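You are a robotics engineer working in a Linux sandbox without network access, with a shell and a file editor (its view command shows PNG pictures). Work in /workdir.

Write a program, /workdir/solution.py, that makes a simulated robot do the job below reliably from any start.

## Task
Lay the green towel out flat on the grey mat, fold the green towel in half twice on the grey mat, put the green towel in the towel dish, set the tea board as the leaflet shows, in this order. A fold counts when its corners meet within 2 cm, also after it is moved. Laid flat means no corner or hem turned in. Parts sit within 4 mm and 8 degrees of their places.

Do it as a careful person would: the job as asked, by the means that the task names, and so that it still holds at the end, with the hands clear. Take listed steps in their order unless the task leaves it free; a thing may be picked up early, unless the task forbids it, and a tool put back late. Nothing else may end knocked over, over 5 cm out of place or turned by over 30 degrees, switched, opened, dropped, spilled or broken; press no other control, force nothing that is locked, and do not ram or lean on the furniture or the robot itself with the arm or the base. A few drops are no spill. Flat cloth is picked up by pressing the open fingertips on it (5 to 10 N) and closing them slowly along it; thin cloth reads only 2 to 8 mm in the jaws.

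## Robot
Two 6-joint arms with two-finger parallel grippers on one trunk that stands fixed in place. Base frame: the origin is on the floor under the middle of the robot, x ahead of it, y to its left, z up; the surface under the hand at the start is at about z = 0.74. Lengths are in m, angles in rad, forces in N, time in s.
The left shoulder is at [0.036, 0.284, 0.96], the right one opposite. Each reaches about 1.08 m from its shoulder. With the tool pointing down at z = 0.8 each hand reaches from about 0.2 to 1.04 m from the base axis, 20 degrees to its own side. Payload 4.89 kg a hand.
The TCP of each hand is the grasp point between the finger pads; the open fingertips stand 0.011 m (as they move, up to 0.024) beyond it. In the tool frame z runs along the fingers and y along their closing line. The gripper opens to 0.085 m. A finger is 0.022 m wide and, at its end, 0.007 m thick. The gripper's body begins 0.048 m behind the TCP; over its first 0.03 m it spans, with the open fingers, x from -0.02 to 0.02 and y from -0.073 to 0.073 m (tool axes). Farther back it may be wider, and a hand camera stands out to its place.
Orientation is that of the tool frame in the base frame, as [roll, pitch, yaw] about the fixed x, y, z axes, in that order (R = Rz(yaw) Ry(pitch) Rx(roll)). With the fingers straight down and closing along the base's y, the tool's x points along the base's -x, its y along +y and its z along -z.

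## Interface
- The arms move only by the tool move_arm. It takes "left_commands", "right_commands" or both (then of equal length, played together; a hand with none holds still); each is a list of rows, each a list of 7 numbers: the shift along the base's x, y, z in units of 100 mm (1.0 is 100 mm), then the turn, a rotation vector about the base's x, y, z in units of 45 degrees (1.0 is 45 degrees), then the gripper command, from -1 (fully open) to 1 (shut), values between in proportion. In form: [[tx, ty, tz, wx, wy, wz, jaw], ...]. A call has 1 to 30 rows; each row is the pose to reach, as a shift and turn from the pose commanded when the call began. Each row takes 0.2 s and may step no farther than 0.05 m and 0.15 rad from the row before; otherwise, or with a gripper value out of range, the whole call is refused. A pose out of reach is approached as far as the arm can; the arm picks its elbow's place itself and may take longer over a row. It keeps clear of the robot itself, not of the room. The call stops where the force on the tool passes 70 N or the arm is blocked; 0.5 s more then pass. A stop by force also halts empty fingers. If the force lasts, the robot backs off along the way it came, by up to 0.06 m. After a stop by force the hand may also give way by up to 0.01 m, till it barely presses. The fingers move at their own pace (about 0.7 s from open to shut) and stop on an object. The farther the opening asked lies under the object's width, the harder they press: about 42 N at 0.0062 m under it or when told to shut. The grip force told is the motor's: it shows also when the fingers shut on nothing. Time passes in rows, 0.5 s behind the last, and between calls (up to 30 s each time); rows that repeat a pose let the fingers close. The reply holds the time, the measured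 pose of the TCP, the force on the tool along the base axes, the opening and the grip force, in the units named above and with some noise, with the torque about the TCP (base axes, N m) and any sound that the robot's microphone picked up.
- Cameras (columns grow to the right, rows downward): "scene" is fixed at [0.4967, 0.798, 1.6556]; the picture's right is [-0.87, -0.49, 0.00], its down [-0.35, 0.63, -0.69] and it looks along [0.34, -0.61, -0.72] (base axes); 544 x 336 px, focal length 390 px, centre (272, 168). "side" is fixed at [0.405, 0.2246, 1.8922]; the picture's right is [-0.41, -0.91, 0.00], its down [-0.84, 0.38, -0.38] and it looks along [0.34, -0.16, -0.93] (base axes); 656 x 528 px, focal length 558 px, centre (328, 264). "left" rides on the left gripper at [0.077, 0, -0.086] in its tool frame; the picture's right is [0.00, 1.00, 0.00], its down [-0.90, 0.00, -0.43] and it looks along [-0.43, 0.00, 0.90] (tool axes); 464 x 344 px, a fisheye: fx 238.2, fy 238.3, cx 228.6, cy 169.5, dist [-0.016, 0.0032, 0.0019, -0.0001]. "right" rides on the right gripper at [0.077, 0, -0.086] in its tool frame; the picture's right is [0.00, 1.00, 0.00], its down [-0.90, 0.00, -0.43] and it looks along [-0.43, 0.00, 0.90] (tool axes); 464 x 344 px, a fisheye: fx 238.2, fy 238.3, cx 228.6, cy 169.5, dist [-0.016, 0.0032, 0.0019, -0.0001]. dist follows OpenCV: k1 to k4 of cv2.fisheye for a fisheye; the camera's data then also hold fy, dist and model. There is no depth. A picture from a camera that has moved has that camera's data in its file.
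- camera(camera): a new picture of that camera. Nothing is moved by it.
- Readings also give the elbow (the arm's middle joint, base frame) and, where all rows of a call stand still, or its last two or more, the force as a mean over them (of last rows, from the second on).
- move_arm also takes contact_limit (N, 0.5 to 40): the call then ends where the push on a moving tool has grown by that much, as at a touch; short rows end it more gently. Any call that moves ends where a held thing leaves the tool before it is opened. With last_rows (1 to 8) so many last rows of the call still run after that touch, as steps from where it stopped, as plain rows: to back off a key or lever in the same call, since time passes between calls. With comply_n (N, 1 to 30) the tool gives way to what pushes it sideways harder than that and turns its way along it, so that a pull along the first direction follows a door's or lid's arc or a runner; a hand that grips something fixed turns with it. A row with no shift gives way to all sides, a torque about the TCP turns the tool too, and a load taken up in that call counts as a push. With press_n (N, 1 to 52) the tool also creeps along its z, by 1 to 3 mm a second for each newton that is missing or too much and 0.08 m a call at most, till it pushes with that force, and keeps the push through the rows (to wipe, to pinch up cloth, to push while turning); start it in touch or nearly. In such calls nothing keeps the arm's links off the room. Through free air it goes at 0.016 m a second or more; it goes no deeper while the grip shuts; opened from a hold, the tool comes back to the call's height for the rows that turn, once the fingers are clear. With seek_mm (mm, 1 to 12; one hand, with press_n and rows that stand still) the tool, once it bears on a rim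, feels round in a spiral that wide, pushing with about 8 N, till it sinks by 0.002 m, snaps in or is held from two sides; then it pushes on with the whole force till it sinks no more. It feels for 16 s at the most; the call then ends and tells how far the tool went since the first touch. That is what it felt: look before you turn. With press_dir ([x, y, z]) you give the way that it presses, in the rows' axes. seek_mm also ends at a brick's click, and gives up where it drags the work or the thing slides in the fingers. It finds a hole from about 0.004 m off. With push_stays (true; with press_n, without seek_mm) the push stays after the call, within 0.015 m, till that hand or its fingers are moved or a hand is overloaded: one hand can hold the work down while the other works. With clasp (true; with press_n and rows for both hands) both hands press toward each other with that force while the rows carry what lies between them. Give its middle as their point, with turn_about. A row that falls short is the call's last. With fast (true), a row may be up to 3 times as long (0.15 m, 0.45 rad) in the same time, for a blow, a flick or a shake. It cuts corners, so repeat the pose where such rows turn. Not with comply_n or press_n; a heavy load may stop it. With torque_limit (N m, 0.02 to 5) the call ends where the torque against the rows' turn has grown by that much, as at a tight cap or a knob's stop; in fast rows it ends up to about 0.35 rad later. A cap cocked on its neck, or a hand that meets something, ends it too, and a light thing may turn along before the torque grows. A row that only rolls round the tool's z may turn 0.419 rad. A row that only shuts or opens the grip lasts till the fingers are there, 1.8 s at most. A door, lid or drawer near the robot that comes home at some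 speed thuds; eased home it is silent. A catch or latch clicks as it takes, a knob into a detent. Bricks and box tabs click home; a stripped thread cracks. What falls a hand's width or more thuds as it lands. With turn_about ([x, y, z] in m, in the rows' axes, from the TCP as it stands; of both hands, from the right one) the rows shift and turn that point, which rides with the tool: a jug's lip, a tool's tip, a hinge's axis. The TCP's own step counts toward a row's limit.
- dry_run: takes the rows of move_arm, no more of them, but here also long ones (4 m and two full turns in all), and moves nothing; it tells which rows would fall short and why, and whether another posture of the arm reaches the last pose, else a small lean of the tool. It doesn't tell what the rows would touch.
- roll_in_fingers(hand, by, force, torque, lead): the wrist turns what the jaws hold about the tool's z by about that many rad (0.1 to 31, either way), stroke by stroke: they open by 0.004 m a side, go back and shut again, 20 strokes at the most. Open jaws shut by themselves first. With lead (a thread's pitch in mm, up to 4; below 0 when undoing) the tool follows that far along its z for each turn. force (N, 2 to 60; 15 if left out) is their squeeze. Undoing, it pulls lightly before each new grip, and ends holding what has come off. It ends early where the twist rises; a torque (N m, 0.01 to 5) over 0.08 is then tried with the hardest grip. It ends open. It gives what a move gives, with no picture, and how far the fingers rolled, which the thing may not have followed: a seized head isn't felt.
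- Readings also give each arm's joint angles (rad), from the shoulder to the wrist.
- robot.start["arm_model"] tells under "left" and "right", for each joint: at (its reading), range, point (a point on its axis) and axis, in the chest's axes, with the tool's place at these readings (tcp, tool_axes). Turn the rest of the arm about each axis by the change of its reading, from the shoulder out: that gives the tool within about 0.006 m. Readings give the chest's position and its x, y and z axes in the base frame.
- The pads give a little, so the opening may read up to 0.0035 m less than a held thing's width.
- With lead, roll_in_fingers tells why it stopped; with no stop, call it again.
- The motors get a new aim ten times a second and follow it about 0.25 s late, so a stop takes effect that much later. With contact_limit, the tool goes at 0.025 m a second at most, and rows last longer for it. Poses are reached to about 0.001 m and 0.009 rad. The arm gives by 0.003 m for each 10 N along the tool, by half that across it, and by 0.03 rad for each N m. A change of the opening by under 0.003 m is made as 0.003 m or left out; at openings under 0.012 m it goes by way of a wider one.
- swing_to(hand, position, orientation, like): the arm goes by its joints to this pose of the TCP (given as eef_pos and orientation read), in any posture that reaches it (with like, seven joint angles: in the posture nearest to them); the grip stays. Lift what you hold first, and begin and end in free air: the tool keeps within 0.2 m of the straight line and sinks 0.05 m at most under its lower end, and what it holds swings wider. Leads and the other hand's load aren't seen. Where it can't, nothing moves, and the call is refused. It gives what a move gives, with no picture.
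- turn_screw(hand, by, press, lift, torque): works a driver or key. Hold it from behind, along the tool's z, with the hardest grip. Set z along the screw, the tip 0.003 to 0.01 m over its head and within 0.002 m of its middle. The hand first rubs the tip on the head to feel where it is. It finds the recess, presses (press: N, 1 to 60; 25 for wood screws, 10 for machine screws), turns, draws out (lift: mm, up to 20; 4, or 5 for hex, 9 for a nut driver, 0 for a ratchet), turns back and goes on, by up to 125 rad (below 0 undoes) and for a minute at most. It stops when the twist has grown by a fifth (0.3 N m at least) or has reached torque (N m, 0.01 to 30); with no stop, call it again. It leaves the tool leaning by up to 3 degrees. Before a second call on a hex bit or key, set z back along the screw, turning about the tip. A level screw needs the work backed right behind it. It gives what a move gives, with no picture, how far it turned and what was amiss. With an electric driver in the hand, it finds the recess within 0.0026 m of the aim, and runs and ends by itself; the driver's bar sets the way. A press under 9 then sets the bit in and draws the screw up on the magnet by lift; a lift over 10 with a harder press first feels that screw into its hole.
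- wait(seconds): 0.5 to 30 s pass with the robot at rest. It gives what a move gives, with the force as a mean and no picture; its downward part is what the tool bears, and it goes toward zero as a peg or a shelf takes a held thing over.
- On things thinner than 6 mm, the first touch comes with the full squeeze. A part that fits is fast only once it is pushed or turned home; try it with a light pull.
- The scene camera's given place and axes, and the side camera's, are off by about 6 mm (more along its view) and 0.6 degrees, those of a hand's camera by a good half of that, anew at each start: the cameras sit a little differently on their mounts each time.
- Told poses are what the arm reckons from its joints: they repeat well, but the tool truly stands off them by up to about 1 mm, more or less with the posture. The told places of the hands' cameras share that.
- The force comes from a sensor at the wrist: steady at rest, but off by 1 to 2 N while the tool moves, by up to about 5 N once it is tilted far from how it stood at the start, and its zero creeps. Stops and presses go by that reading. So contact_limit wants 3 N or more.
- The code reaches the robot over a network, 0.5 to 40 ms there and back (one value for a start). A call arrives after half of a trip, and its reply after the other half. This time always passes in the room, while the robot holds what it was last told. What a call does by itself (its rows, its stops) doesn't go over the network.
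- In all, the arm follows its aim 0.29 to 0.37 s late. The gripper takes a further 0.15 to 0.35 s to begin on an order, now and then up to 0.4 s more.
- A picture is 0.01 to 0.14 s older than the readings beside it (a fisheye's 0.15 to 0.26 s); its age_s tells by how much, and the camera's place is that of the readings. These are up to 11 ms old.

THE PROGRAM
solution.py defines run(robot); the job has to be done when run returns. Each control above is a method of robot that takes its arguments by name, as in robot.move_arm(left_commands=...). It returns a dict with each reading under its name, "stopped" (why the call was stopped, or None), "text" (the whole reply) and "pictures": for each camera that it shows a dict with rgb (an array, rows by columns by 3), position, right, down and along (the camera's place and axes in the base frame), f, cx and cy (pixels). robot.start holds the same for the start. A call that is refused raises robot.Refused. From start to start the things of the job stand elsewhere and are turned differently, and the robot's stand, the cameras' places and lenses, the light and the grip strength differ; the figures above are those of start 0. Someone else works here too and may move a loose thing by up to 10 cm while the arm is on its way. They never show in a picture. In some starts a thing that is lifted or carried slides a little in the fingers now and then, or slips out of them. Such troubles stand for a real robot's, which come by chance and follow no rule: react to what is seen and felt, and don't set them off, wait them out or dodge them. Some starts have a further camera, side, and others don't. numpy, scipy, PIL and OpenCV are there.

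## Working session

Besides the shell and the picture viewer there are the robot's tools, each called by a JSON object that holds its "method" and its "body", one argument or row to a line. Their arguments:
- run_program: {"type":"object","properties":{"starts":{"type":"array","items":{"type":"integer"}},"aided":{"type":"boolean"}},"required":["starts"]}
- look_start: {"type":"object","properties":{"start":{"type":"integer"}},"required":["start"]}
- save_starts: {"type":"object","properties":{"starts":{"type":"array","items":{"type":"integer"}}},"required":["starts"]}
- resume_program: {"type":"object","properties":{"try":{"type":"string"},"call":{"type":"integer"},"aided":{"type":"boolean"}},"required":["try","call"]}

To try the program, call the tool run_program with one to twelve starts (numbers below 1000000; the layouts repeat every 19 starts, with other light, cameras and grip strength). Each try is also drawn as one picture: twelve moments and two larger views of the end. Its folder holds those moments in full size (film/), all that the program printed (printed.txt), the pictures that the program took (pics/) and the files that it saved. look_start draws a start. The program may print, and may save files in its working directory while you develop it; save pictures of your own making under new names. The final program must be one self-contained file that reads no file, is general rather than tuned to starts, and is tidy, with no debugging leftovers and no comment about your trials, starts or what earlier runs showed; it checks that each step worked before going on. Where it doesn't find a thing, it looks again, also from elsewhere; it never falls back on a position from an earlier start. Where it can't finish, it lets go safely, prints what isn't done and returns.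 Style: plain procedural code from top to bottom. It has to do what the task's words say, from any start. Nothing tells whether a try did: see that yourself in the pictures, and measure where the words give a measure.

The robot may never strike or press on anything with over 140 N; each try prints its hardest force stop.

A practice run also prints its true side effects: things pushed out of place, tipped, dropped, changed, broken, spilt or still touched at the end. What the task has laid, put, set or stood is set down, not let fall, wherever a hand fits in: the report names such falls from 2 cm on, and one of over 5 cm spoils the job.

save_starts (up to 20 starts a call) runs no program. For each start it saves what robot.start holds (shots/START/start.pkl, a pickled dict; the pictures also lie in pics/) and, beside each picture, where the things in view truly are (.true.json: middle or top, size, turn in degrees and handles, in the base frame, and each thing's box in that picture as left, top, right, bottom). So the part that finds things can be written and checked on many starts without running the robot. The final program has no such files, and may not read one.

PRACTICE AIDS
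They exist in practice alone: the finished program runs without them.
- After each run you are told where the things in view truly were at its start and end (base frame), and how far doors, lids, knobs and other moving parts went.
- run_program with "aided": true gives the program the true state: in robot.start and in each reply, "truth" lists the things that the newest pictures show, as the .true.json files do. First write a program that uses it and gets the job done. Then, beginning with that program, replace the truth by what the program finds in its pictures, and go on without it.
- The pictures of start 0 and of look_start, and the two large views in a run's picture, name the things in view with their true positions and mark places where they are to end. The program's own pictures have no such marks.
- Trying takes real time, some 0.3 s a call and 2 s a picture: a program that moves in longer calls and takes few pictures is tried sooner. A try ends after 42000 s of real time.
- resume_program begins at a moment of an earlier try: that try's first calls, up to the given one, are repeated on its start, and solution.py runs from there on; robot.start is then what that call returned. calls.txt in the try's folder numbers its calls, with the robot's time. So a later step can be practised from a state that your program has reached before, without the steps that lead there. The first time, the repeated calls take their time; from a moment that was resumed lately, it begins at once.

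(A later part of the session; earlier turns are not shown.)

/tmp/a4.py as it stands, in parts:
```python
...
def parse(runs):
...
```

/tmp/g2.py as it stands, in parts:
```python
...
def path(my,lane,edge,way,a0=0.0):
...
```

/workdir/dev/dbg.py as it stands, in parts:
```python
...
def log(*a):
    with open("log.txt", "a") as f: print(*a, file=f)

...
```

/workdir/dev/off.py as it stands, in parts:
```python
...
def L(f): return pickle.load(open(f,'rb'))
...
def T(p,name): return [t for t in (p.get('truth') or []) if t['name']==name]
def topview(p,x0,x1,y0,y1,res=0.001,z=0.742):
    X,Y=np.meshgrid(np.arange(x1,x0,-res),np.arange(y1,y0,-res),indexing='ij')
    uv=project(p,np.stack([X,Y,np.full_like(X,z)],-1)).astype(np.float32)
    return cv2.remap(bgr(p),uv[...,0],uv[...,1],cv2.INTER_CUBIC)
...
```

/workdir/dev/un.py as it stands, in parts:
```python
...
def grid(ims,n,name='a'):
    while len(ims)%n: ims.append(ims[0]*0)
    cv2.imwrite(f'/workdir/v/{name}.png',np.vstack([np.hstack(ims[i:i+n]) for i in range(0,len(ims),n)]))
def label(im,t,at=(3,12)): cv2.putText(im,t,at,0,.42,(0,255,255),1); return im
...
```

View /workdir/v/a.png

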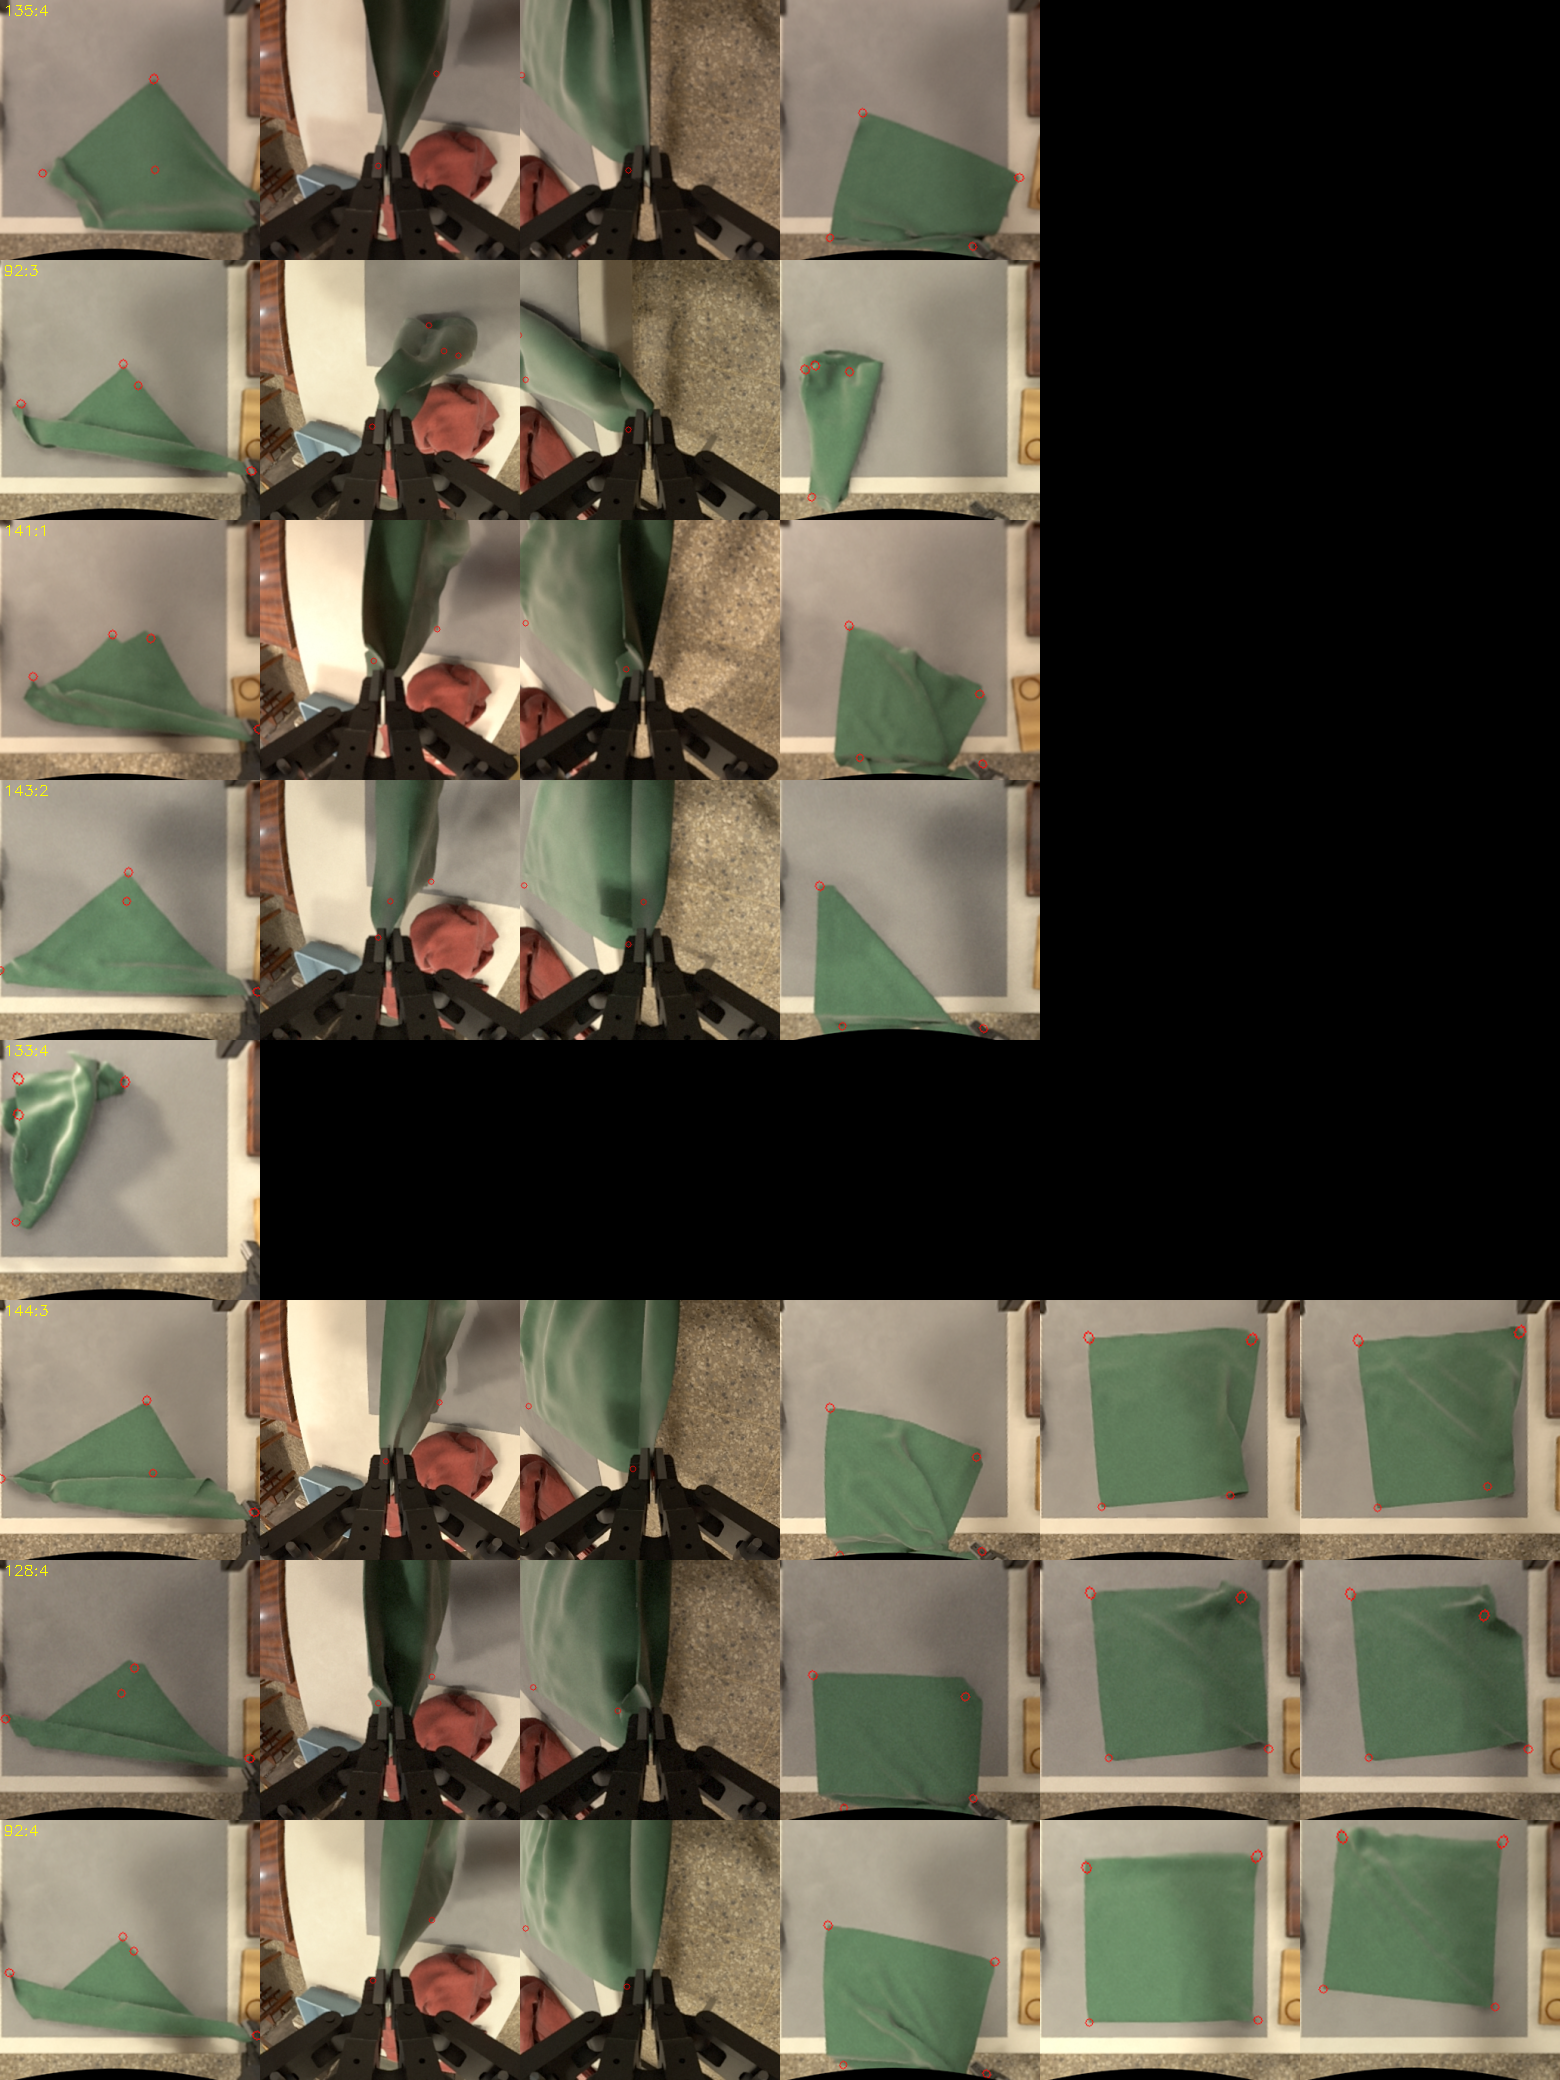

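```bash
cd /workdir && cat > /tmp/lg.py <<'E'
import sys,re
run=sys.argv[1]; pat=sys.argv[2]
for sa in sys.argv[3:]:
    s,a=sa.split(':'); n=1; print('==',sa)
    for l in open(f'/workdir/runs/{run}_start{s}/log.txt'):
        if n==int(a) and re.search(pat,l): print(re.sub(' +',' ',l.rstrip())[:190])
        n+=l.startswith('TROUBLE')
E
python3 /tmp/lg.py 088 'smooth lost|stroke |FLAT|FOLDED' 128:2 128:3 136:3 114:1 114:3 92:4 144:3 128:4;  python3 /tmp/lg.py 088 'TIP|^corner|TROUBLE|flicker|^heap' 83:3 83:4 141:3 133:4 92:3 | sed 's/F\[[^]]*\]//g; s/wall=[0-9]*//'; rm -f v/a.png; python3 dev/att.py 088 128:2 128:3 136:3 114:1 114:3 -- spread walk smooth^ smooth one
```

```text
== 128:2
 smooth lost [3. 9. 8. 7.] short [ 4 0 0 2 19 7 5 1 2 0 4 7 17 1 2 1]
 stroke 4 1 [ 14. -13. 0.]
 smooth lost [ 2. 23. 4. 7.] short [ 5 2 0 0 19 0 1 1 5 0 0 0 10 0 0 0]
 stroke 4 2 [ 17. -16. 0.]
 smooth lost [ 2. 18. 4. 7.] short [ 7 1 0 2 20 0 1 0 6 2 0 0 9 0 0 0]
== 128:3
 smooth lost [9. 5. 4. 4.] short [11 3 1 0 17 2 3 1 3 1 3 6 12 1 2 2]
 stroke 0 0 [-7. -8. 0.]
 smooth lost [ 2. 15. 7. 4.] short [ 5 3 1 1 20 4 2 1 3 0 3 6 13 1 3 5]
 stroke 4 1 [ 15. -14. 0.]
 smooth lost [ 3. 12. 3. 4.] short [ 4 2 0 0 28 0 1 1 5 0 0 0 5 0 0 2]
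 stroke 4 2 [ 21. -19. 0.]
 smooth lost [ 1. 40. 4. 5.] short [ 4 1 0 0 41 1 1 1 6 0 0 0 6 0 0 2]
 stroke 4 0 [ 31. -27. 0.]
 smooth lost [ 3. 34. 4. 4.] short [ 5 3 1 0 35 0 1 1 8 2 1 0 6 0 0 1]
== 136:3
 smooth lost [ 5. 17. 3. 5.] short [ 2 6 2 0 10 0 0 0 3 0 0 0 5 0 0 0]
 stroke 4 1 [ 12. -11. 0.]
 smooth lost [ 4. 19. 2. 5.] short [3 1 0 0 3 0 2 0 3 0 0 0 4 0 0 0]
 stroke 4 2 [ 14. -13. 0.]
 smooth lost [ 5. 15. 3. 5.] short [3 1 0 0 5 0 1 0 3 0 0 0 5 0 0 0]
 stroke 4 0 [ 11. -11. 0.]
 smooth lost [ 2. 18. 1. 5.] short [4 3 1 0 6 0 1 0 3 0 0 0 4 0 0 0]
 stroke 4 1 [ 13. -13. 0.]
 smooth lost [ 2. 20. 2. 5.] short [5 3 1 0 6 0 1 0 4 0 0 0 5 0 0 0]
== 114:1
 smooth lost [1. 2. 5. 2.] short [0 0 0 1 3 0 0 0 1 0 1 1 4 0 0 0]
FLAT [0.316 0.312] blunt 0.005 strokes 0
FOLDED [0.159 0.321] blunt 0.015 [0.7 0.343 0. ]
== 114:3
 smooth lost [ 1. 14. 6. 4.] short [ 2 2 4 0 14 0 0 0 4 0 1 1 3 0 0 0]
 stroke 4 1 [ 10. -10. 0.]
 smooth lost [1. 7. 6. 3.] short [2 2 3 0 4 0 0 0 4 0 0 1 3 0 0 0]
FLAT [0.317 0.31 ] blunt 0.005 strokes 1
FOLDED [0.152 0.314] blunt 0.009 [0.704 0.342 0. ]
== 92:4
 smooth lost [ 0. 11. 4. 4.] short [ 4 3 1 0 6 0 2 6 11 0 0 1 8 1 1 2]
 stroke 4 1 [ 8. -7. 0.]
 smooth lost [0. 7. 4. 4.] short [ 4 3 1 0 0 0 3 5 13 0 0 0 6 0 0 1]
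 stroke 8 False [12. 7. 0.]
 smooth lost [1. 7. 3. 4.] short [ 1 1 0 0 2 2 5 5 11 0 0 0 8 3 2 2]
 stroke 8 False [10. 4. 0.]
 smooth lost [1. 6. 5. 4.] short [ 2 2 0 0 4 5 6 4 12 0 1 0 12 6 4 4]
 stroke 8 False [11. 5. 0.]
 smooth lost [2. 7. 5. 4.] short [ 3 3 1 0 6 5 7 5 13 0 2 2 14 9 6 5]
 stroke 12 False [-11. 9. 0.]
 smooth lost [2. 7. 5. 5.] short [ 5 1 0 0 3 3 6 5 15 0 0 0 5 3 4 6]
 stroke 8 True [13. 5. 0.]
 smooth lost [3. 7. 2. 4.] short [ 3 3 2 2 7 4 5 6 14 1 3 2 12 9 7 5]
 stroke 8 False [11. 9. 0.]
 smooth lost [4. 6. 2. 4.] short [ 4 4 3 4 8 6 5 6 14 2 4 3 15 11 8 7]
 stroke 12 False [-13. 8. 0.]
 smooth lost [1. 7. 2. 4.] short [ 5 1 0 0 4 3 2 5 16 1 0 0 4 2 3 5]
 stroke 8 False [14. 8. 0.]
 smooth lost [ 3. 8. 16. 4.] short [ 3 2 1 1 8 7 2 3 17 1 2 2 9 6 5 4]
 stroke 8 1 [13. 12. 0.]
 smooth lost [ 1. 8. 23. 4.] short [ 3 2 2 3 9 8 4 2 23 1 3 1 9 6 5 4]
 stroke 8 2 [17. 15. 0.]
 smooth lost [0. 7. 6. 4.] short [ 2 2 4 6 12 9 6 5 13 2 3 1 10 6 4 3]
FLAT [0.302 0.307] blunt 0.007 strokes 11
FOLDED [0.157 0.313] blunt 0.014 [0.698 0.294 0. ]
== 144:3
 smooth lost [31. 15. 4. 5.] short [38 42 22 5 18 0 3 1 8 2 1 1 6 0 1 5]
 stroke 0 0 [-25. -28. 0.]
 smooth lost [ 1. 13. 4. 4.] short [35 40 22 7 17 2 3 0 7 1 3 3 9 1 1 3]
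 stroke 4 1 [ 13. -11. 0.]
 smooth lost [33. 14. 4. 4.] short [39 40 23 5 7 1 2 1 7 1 1 0 5 0 1 3]
 stroke 0 1 [-26. -29. 0.]
 smooth lost [34. 15. 4. 5.] short [50 44 32 10 14 5 6 1 8 4 6 6 12 3 2 2]
== 128:4
 smooth lost [ 1. 13. 8. 9.] short [15 5 2 5 31 10 5 1 7 3 3 5 14 1 2 6]
 stroke 4 1 [ 23. -20. 0.]
 smooth lost [ 1. 50. 8. 9.] short [15 4 2 20 55 9 3 0 7 3 3 4 14 1 2 6]
== 83:3
heap left [0.74543002 0.41115601 0.741 ] 0.06830812543175223
heap left [0.73843002 0.40815601 0.741 ] 0.0076157731058640165
flicker t=789.8  stopped in row 4 (left hand): the held thing left the tool; | l [0.7345, 0.3949, 1.1788]  w=0.0 | r [0.536, 0.0407, 0.9787]  w=0.0
TROUBLE the towel fell
== 83:4
heap left [0.75643002 0.44015601 0.741 ] 0.07359347797189643
heap left [0.75843002 0.44115601 0.741 ] 0.0022360679774997916
TIP r [0.645 0.295 1.182] len 0.168 [-0.018 -0.098 -0.034] lowest 1.212
corner t=878.5  | l [0.6804, 0.2924, 1.3597]  w=0.0048 | r [0.6404, 0.2924, 1.1887]  w=0.0
TIP r [0.645 0.295 1.182] len 0.168 [-0.018 -0.098 -0.034] lowest 1.212
corner t=894.4  | l [0.6804, 0.2924, 1.3597]  w=0.0048 | r [0.6466, 0.2963, 1.2017]  w=0.0
TIP r [0.645 0.296 1.182] len 0.168 [-0.018 -0.097 -0.034] lowest 1.213
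corner t=910.4  | l [0.6804, 0.2924, 1.3597]  w=0.0048 | r [0.6521, 0.3, 1.2132]  w=0.0
TIP r [0.646 0.296 1.182] len 0.168 [-0.018 -0.097 -0.034] lowest 1.212
corner t=926.3  | l [0.6806, 0.2922, 1.3596]  w=0.0048 | r [0.6579, 0.3039, 1.2256]  w=0.0
TROUBLE no corner of the hanging towel could be caught
== 141:3
heap left [0.74417941 0.21858889 0.741 ] 0.07077428911688195
heap left [0.74217941 0.21658889 0.741 ] 0.0028284271247461927
TIP r [0.66 0.159 1.253] len 0.237 [-0.075 0.043 -0.086] lowest 1.331
TIP r [0.683 0.187 1.136] len 0.212 [-0.052 0.071 -0.061] lowest 1.188
corner t=640.4  | l [0.6786, 0.1725, 1.3573]  w=0.0029 | r [0.6798, 0.1849, 1.1438]  w=0.0032
TIP l [0.813 0.032 1.035] len 0.280 [ 0.044 -0.012 0.003] lowest 1.032
corner t=662.9  | l [0.8092, 0.0322, 1.1162]  w=0.0011 | r [0.7393, 0.0307, 1.3956]  w=0.0036
flicker t=665.0  stopped in row 8 (left hand): the held thing left the tool; | l [0.7624, 0.1513, 1.1987]  w=0.0 | r [0.7621, -0.0009, 1.2934]  w=0.
TROUBLE the towel slipped out of the fingers
== 133:4
heap left [0.83990527 0.07611902 0.741 ] 0.2160925727552893
heap left [0.84290527 0.07311902 0.741 ] 0.00424264068711921
TIP r [0.732 0.22 1.134] len 0.356 [-0.025 -0.017 0.027] lowest 1.107
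corner t=1253.7  | l [0.6799, 0.2323, 1.476]  w=0.0019 | r [0.7285, 0.2182, 1.1175]  w=0.0016
TIP l [0.703 0.107 0.966] len 0.349 [ 0.012 -0.007 0.005] lowest 0.961
TIP l [0.694 0.111 1.111] len 0.348 [ 0.003 -0.004 0.006] lowest 1.105
corner t=1284.9  | l [0.6915, 0.1126, 1.1176]  w=0.0016 | r [0.7402, 0.1299, 1.4643]  w=0.0016
TIP r [0.71 0.208 1.078] len 0.412 [-0.004 -0.002 0.006] lowest 1.072
corner t=1310.0  | l [0.68, 0.232, 1.5324]  w=0.0016 | r [0.7067, 0.2052, 1.1176]  w=0.0013
flicker t=1313.5  stopped in row 14 (right hand): the held thing left the tool | l [0.9122, 0.4884, 1.1001]  w=0.0016 | r [0.8315, 0.0966, 1.0628] F[2.4, -2.7, 1.7
TROUBLE the towel's free corner could not be pinched
== 92:3
heap left [0.75361266 0.25884161 0.741 ] 0.05818934610390457
heap left [0.74961266 0.25584161 0.741 ] 0.0050000000000000044
TIP r [0.659 0.179 1.166] len 0.324 [-0.023 0. 0.003] lowest 1.163
corner t=749.8  | l [0.6784, 0.2016, 1.444]  w=0.0019 | r [0.6554, 0.1764, 1.1171]  w=0.0015
TIP l [0.891 0.094 0.87 ] len 0.445 [ 0.102 -0.029 -0.035] lowest 0.905
TIP l [0.78 0.121 1.138] len 0.412 [-0.009 -0.002 -0.001] lowest 1.139
corner t=783.7  | l [0.7766, 0.1221, 1.1176]  w=0.0027 | r [0.7384, 0.0803, 1.5274]  w=0.0015
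TIP r [0.692 0.254 1.126] len 0.364 [-0.014 -0.006 0.01 ] lowest 1.116
corner t=806.2  | l [0.6788, 0.2023, 1.4844]  w=0.0027 | r [0.6883, 0.2514, 1.1178]  w=0.0019
TIP l [0.861 0.079 0.971] len 0.344 [ 0.024 0.003 -0.009] lowest 0.98
TIP l [0.823 0.083 1.118] len 0.336 [-0.014 0.007 0. ] lowest 1.118
corner t=838.6  | l [0.8191, 0.0847, 1.1246]  w=0.0019 | r [0.7388, 0.0802, 1.4596]  w=0.0019
TIP r [0.698 0.223 1.074] len 0.416 [-0.006 -0.011 0.002] lowest 1.072
corner t=862.3  | l [0.6787, 0.2018, 1.5359]  w=0.0019 | r [0.6953, 0.2214, 1.117]  w=0.0072
TROUBLE the towel did not come down spread out
```

View /workdir/v/a.png

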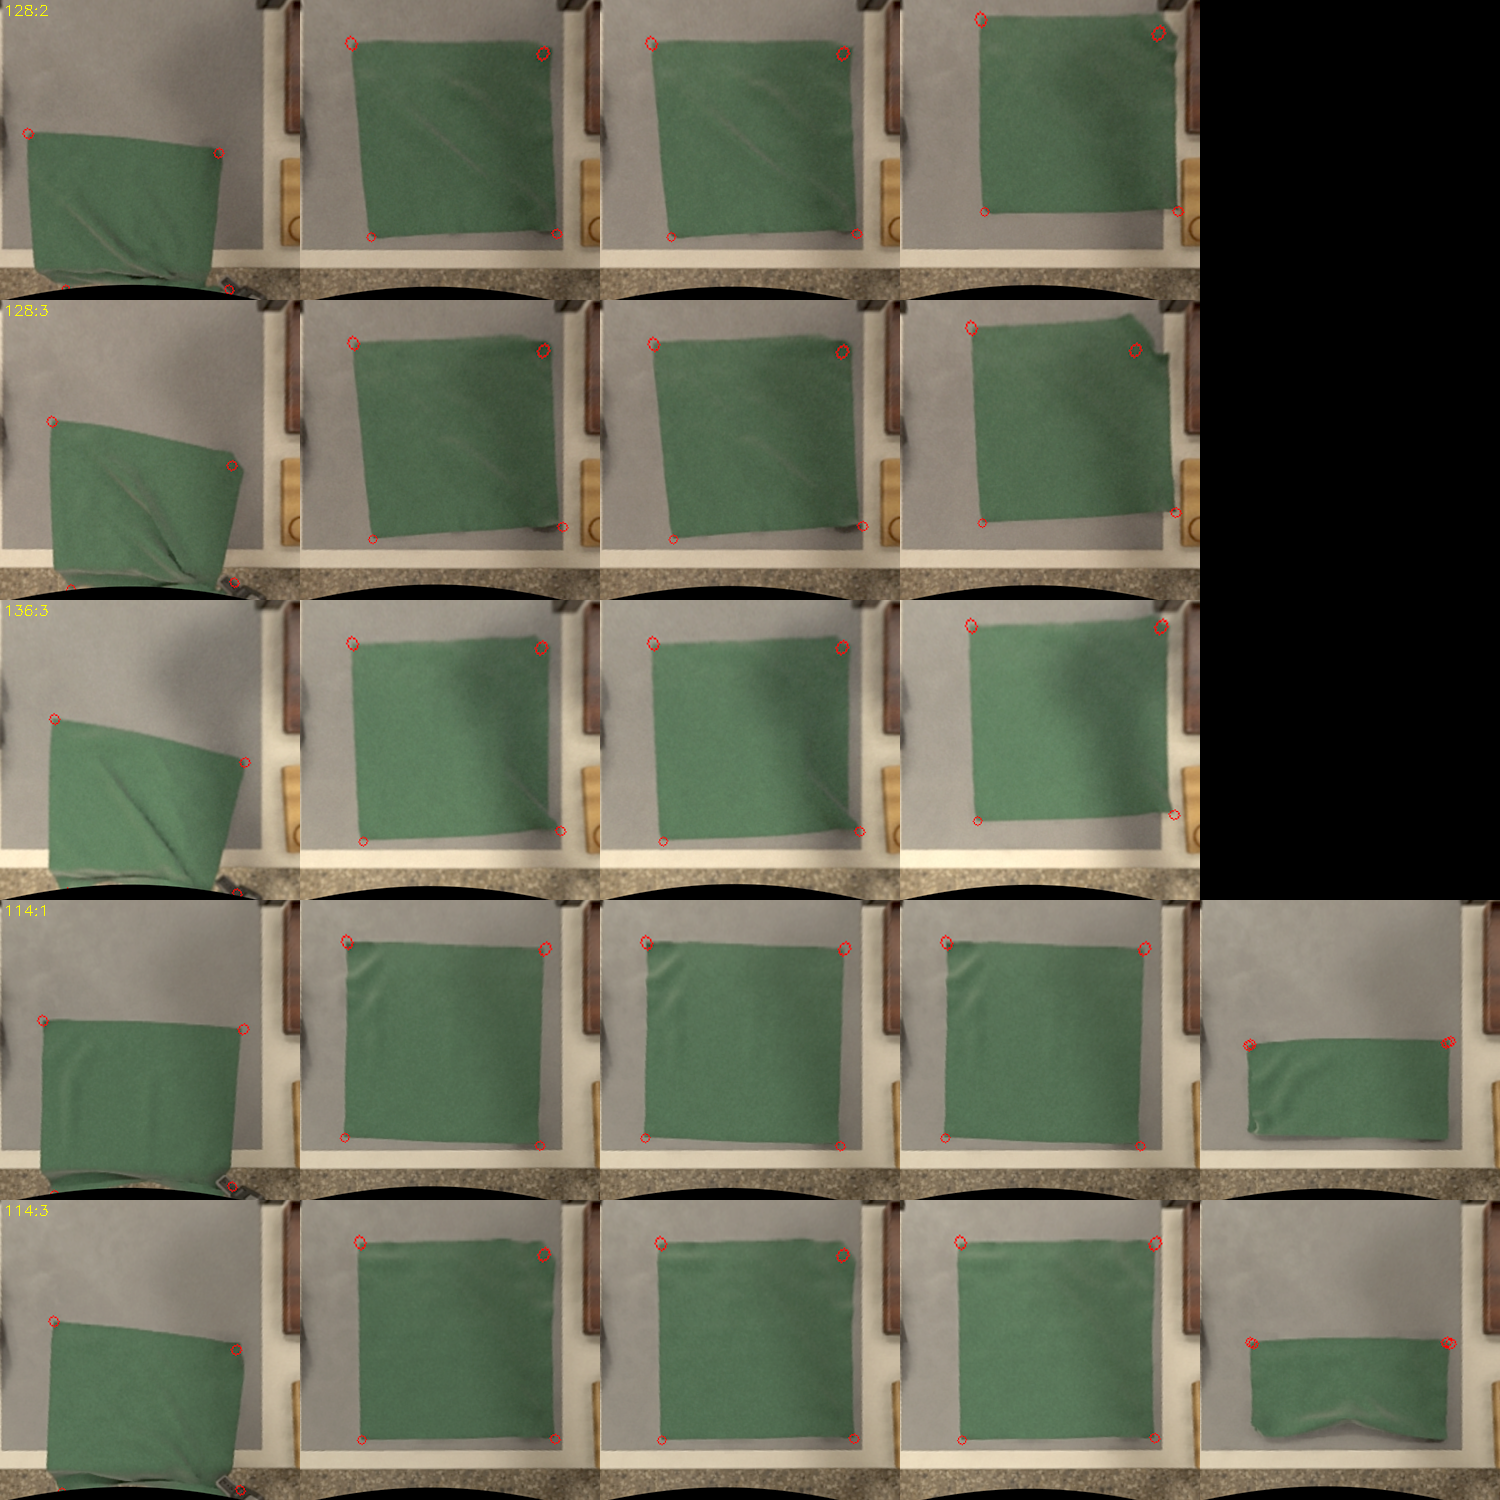

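```bash
cd /workdir && cat > /tmp/c1.py <<'E'
exec(open('/workdir/dev/un.py').read())
sys.path.insert(0,'/tmp'); import a4
ims=[]; N=12
for r in a4.parse(sys.argv[1:]):
    if 'smooth' not in r['pic']: continue
    txt=''.join(open(r['d']+'/log.txt')).split('TROUBLE')[r['k']]
    st=re.findall(r'stroke (\d+) (\w+)',txt)
    if not any(k=='4' for k,_ in st): continue
    ks=[('spread',r['pic']['spread'][0],'')]+[('walk',k,'w') for k in r['pic']['walk'][1::2]][:5]
    ks+=[None]*(6-len(ks))+[('smooth',k,'s '+' '.join(s)) for k,s in zip(r['pic']['smooth'],st+[('',)])][:6]
    ks+=[None]*(N-len(ks))
    for e in ks:
        if e is None: ims.append(np.zeros((125,125,3),np.uint8)); continue
        p=L(f"{r['d']}/k{e[1]:03d}_left_{e[0]}.pkl"); c=np.array(T(p,'green towel')[0]['own_corners']); c=c[np.argmax(c@[1,-1,0])]
        im=topview(p,c[0]-.06,c[0]+.04,c[1]-.04,c[1]+.06,.0008)[:125,:125]; im=np.clip(255*(im/255.)**.6,0,255).astype(np.uint8); cv2.circle(im,(75,50),2,(0,0,255),-1)
        ims.append(label(im,e[2] or '%s:%d'%(r['s'],r['k']+1)))
grid(ims,N)
E
rm -f v/a.png; python3 /tmp/c1.py 088 087
```

```text
(no output)
```

View /workdir/v/a.png

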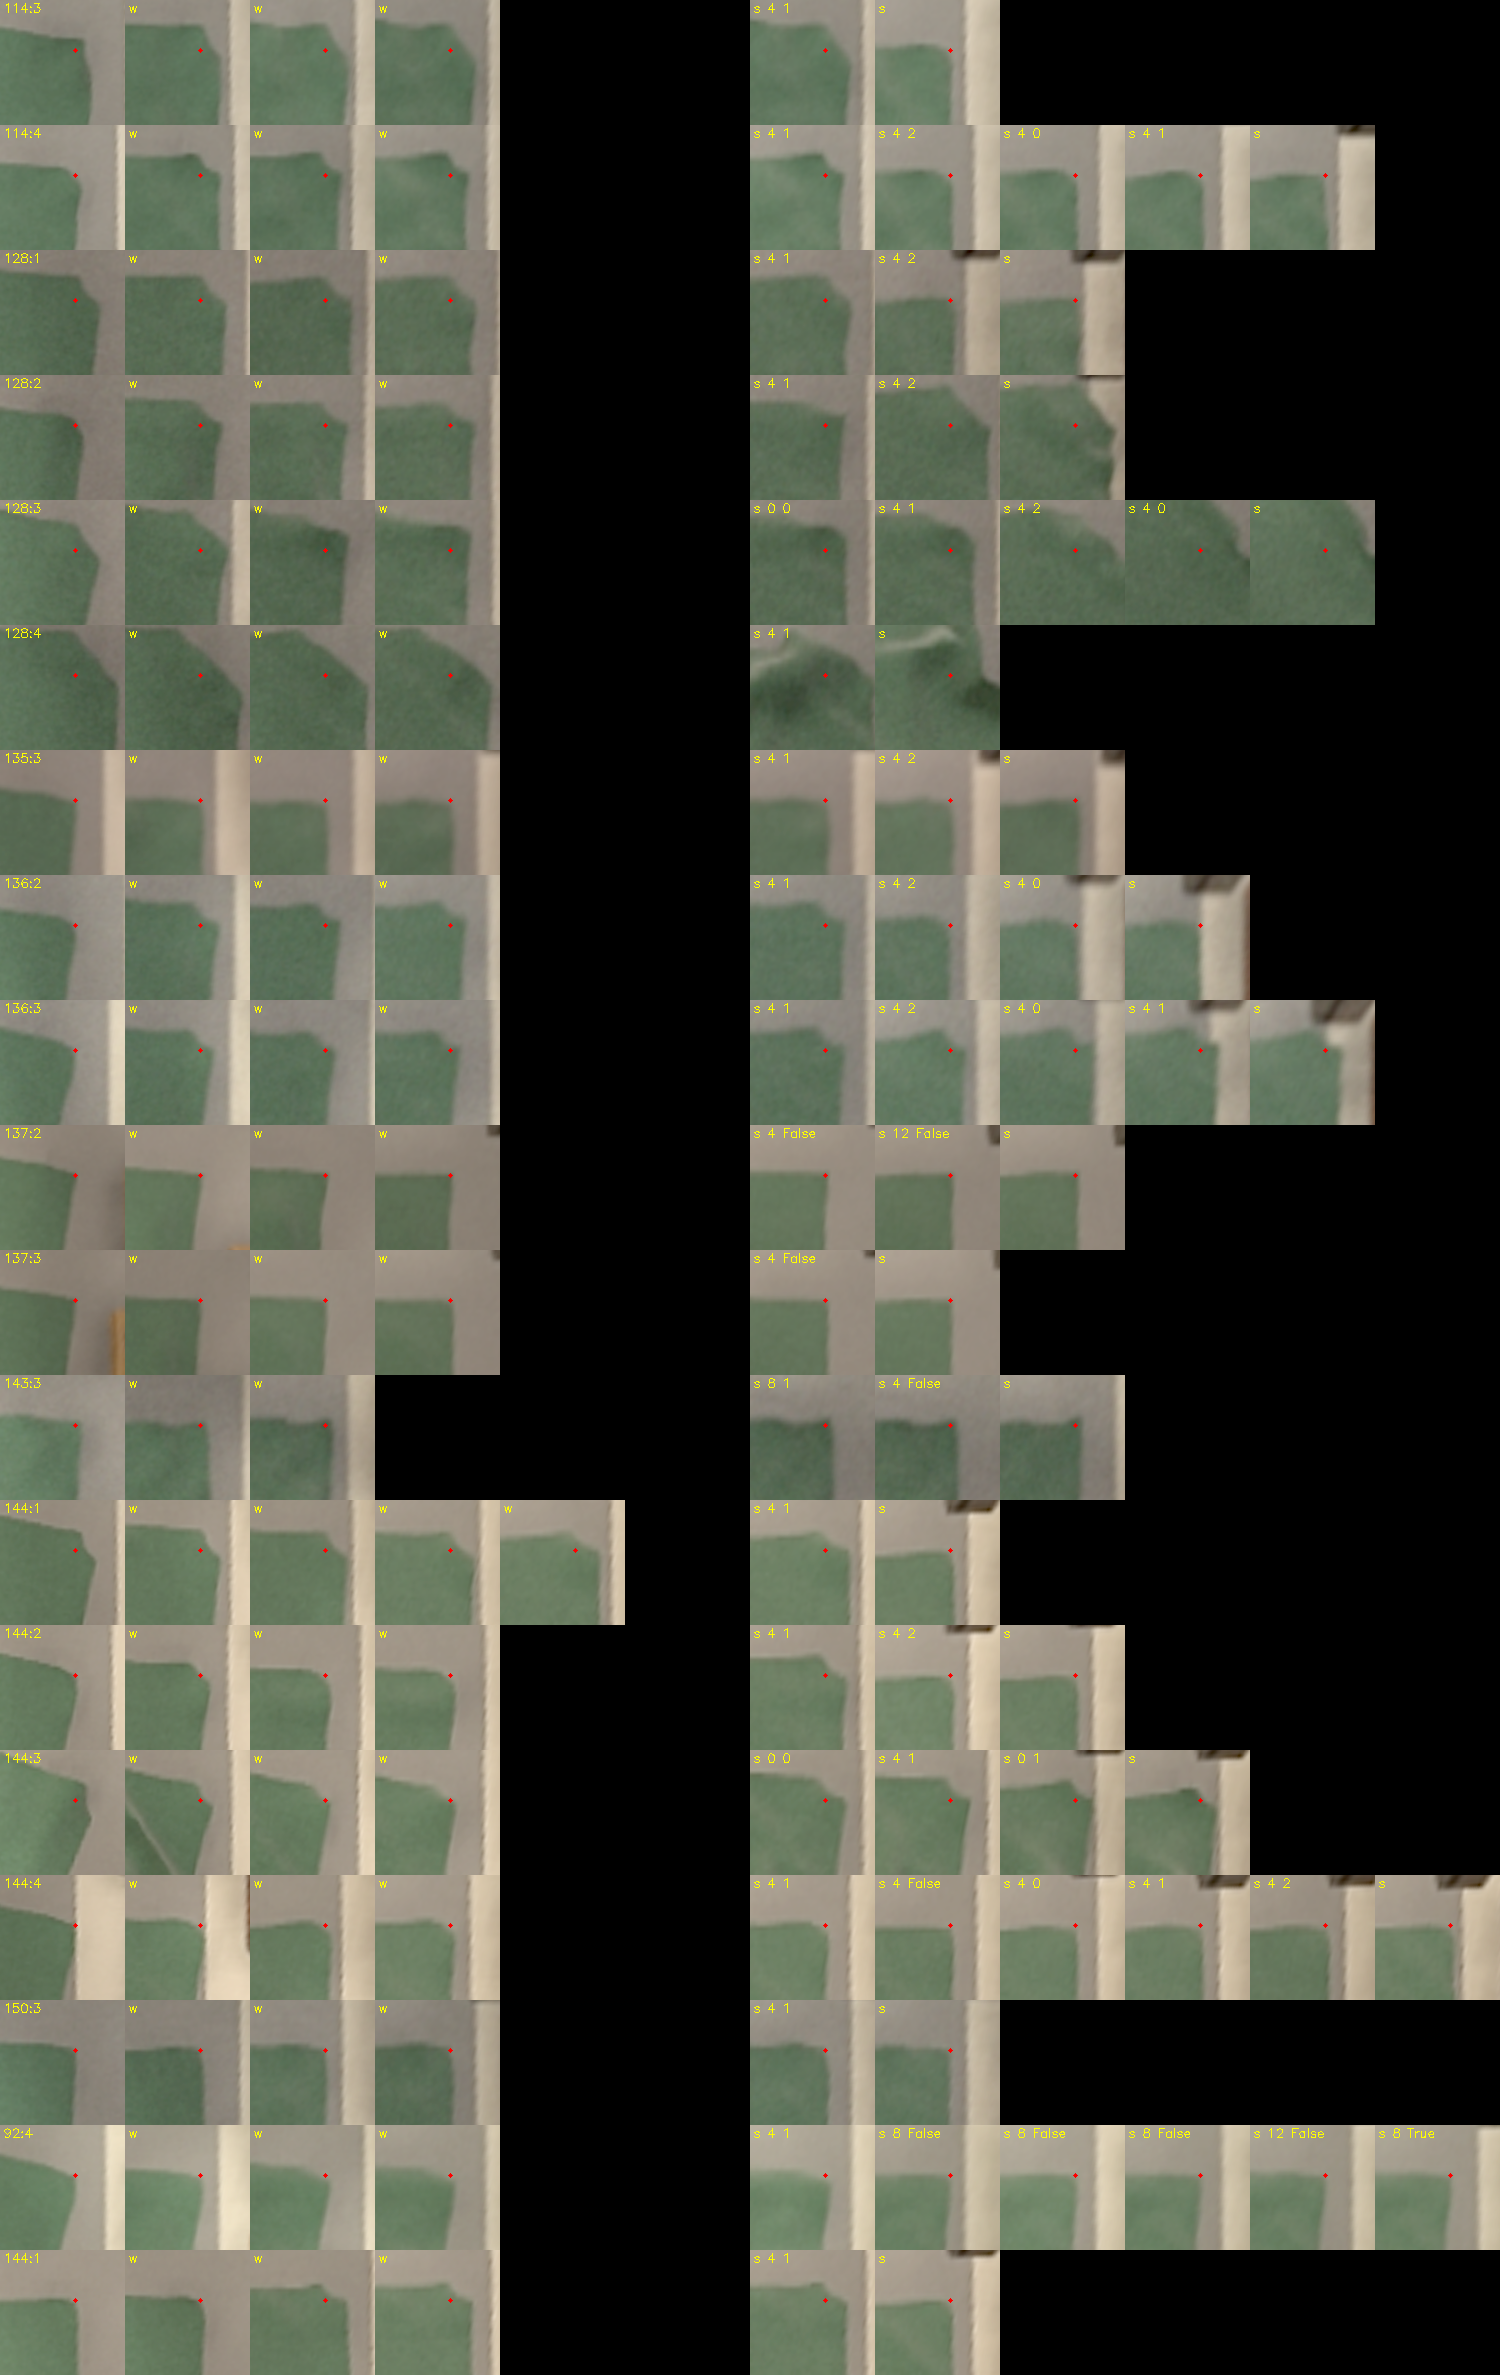

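```bash
cd /workdir && cat > /tmp/a5.py <<'E'
import sys; sys.path.insert(0,'/tmp'); from a4 import *
for r in parse(sys.argv[1:]):
    c=r['c']
    if 'two' not in c or sp(c['two'][0])>50: continue
    seq=[('two',c['two'][0],r['F'][1])]+[('m',a,None) for a in c.get('cornermat',[])[1:]]+[('dish',a,r['F'][2]) for a in c.get('dish',[])]+[('d',a,None) for a in c.get('cornerdish',[])[1:]]
    if max(sp(a) for _,a,_ in seq)<17.5: continue
    for i,(n,a,F) in enumerate(seq):
        print('%3s:%d %-4s'%(r['s'],r['k']+1,n),'x',f(a[:,0]-a[:,0].min()),' y',f(a[:,1].max()-a[:,1]),' z',f(a[:,2]-a[:,2].min()),'=%2.0f'%sp(a),F or '',r['sp'][i] if i<len(r['sp']) else '')
E
python3 /tmp/a5.py 088; rm -f v/a.png; python3 dev/att.py 088 136:2 150:2 135:1 137:4 143:4 -- staggered hung two cornermat^ cornermat dish
```

```text
114:2 two  x   5   0   3   0  y   7   0   2  16  z   0   2   3   5 =16 [162, 161, 12] [-1, 16, -2, -1]
114:2 m    x   5   0   6   2  y  15   7   0  13  z   0   0   2   5 =15  [-1, 12, -6, -6]
114:2 m    x   5   0   7   4  y  18  10   0   7  z   0   1   1   3 =18  [0, 8, -8, -2]
133:3 two  x   5   0   0   1  y  10   0   1  18  z   0   1   3   8 =19 [165, 160, 9] [-1, 18, -2, 4]
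133:3 m    x   5   0   4   3  y  19   7   0  16  z   0   0   0   9 =19  [0, 16, -4, -2]
133:3 m    x   5   0   4   6  y  20   7   0   6  z   0   1   1   7 =20  [-1, 6, -4, 2]
133:3 dish x   2   0   4   6  y   7   7   0   9  z   0   2   2   8 =11 [159, 154, 14] [-2, 4, -4, 2]
135:1 two  x  15   3   0   5  y   2   0   5  12  z   0   6   6  18 =23 [163, 155, 9] [-3, 14, -5, 7]
136:1 two  x   7   2   1   0  y  11   0  12  20  z   0   1   4   5 =20 [163, 163, 9] [-2, 18, -2, 3]
136:1 m    x   6   1   0   3  y  11   0   9   7  z   0   1   4   8 =12  [-1, 7, -2, 3]
136:2 two  x  13   0   0   2  y  27   0  14  13  z   1   0   7   8 =30 [157, 163, 9] [-1, 13, -2, 6]
136:2 m    x  17   0   2   5  y  30   0   5   2  z   2   0   7   8 =35  [-1, 3, -1, 5]
137:3 two  x  16   3   0   3  y   5   0   5  12  z   0   3   4   4 =16 [162, 155, 10] [-3, 0, -5, 0]
137:3 dish x  12   2   0   2  y   0   0  10  16  z   0   2   2   4 =19 [156, 154, 11] [-5, 14, -2, 0]
137:3 d    x  12   2   0   2  y   0   0   4   8  z   0   4   4   3 =13  [-6, 4, -4, 0]
137:4 two  x   6   4   0   0  y  17   0   7  15  z   0   1   2   8 =17 [161, 158, 10] [-2, 5, -6, -1]
137:4 dish x   8  10   3   0  y   7   0   3   9  z   0  20  16  16 =21 [160, 155, 11] 
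141:2 two  x   1   0   0   0  y  13   2   0  25  z   0   6   8   6 =25 [155, 165, 10] 
143:3 two  x   8   0   1   3  y   4   0  11   8  z   0   1  11  11 =15 [164, 161, 8] [0, 10, -1, 5]
143:3 dish x   6   1   0   4  y   0   1  15  12  z   0   0  12  11 =20 [158, 155, 7] [-2, 12, -2, 6]
143:3 d    x   6   1   0   5  y   0   0   7   6  z   0   1  12  11 =15  [-4, 2, -4, 6]
143:4 two  x  14   0  10   4  y   0   2  15  16  z   0   0  15  15 =24 [166, 158, 10] [-2, 19, -2, 12]
144:2 two  x  17   2   0   6  y   2   0   9  11  z   2   0   1   9 =18 [164, 156, 9] [-1, 10, -2, 6]
144:2 m    x  16   1   0   6  y   2   0   6   5  z   2   0   2   7 =16  [-2, 2, -2, 6]
150:2 two  x   9   3   0   0  y   5   1   0  18  z   0   1   2   5 =18 [163, 156, 16] [-2, 16, -3, 0]
150:2 m    x   9   4   2   0  y  17   6   0  16  z   0   1   1   5 =18  [0, 15, -5, 2]
150:2 m    x   8   3   2   0  y  20   9   0   7  z   0   1   0   3 =21  [-1, 7, -5, 0]
150:3 two  x   8   2   0   1  y   6   0  10  21  z   0   3   3   7 =21 [161, 164, 12] 
150:4 two  x   3   0   0   0  y  16   0   1  15  z   0   5   6   5 =17 [164, 158, 8] [-1, 14, -3, 0]
150:4 m    x   3   0   0   3  y  17   0   1   6  z   0   3   4   6 =18  [-1, 5, -2, 1]
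150:4 dish x   2   0   1   4  y   8   0   2   7  z   0   2   4   5 = 9 [153, 155, 7] [0, 6, -2, 3]
 92:2 two  x  17   4   0   5  y   5   0   0   6  z   0   1   2   4 =18 [163, 162, 10] [-4, 4, -1, 4]
```

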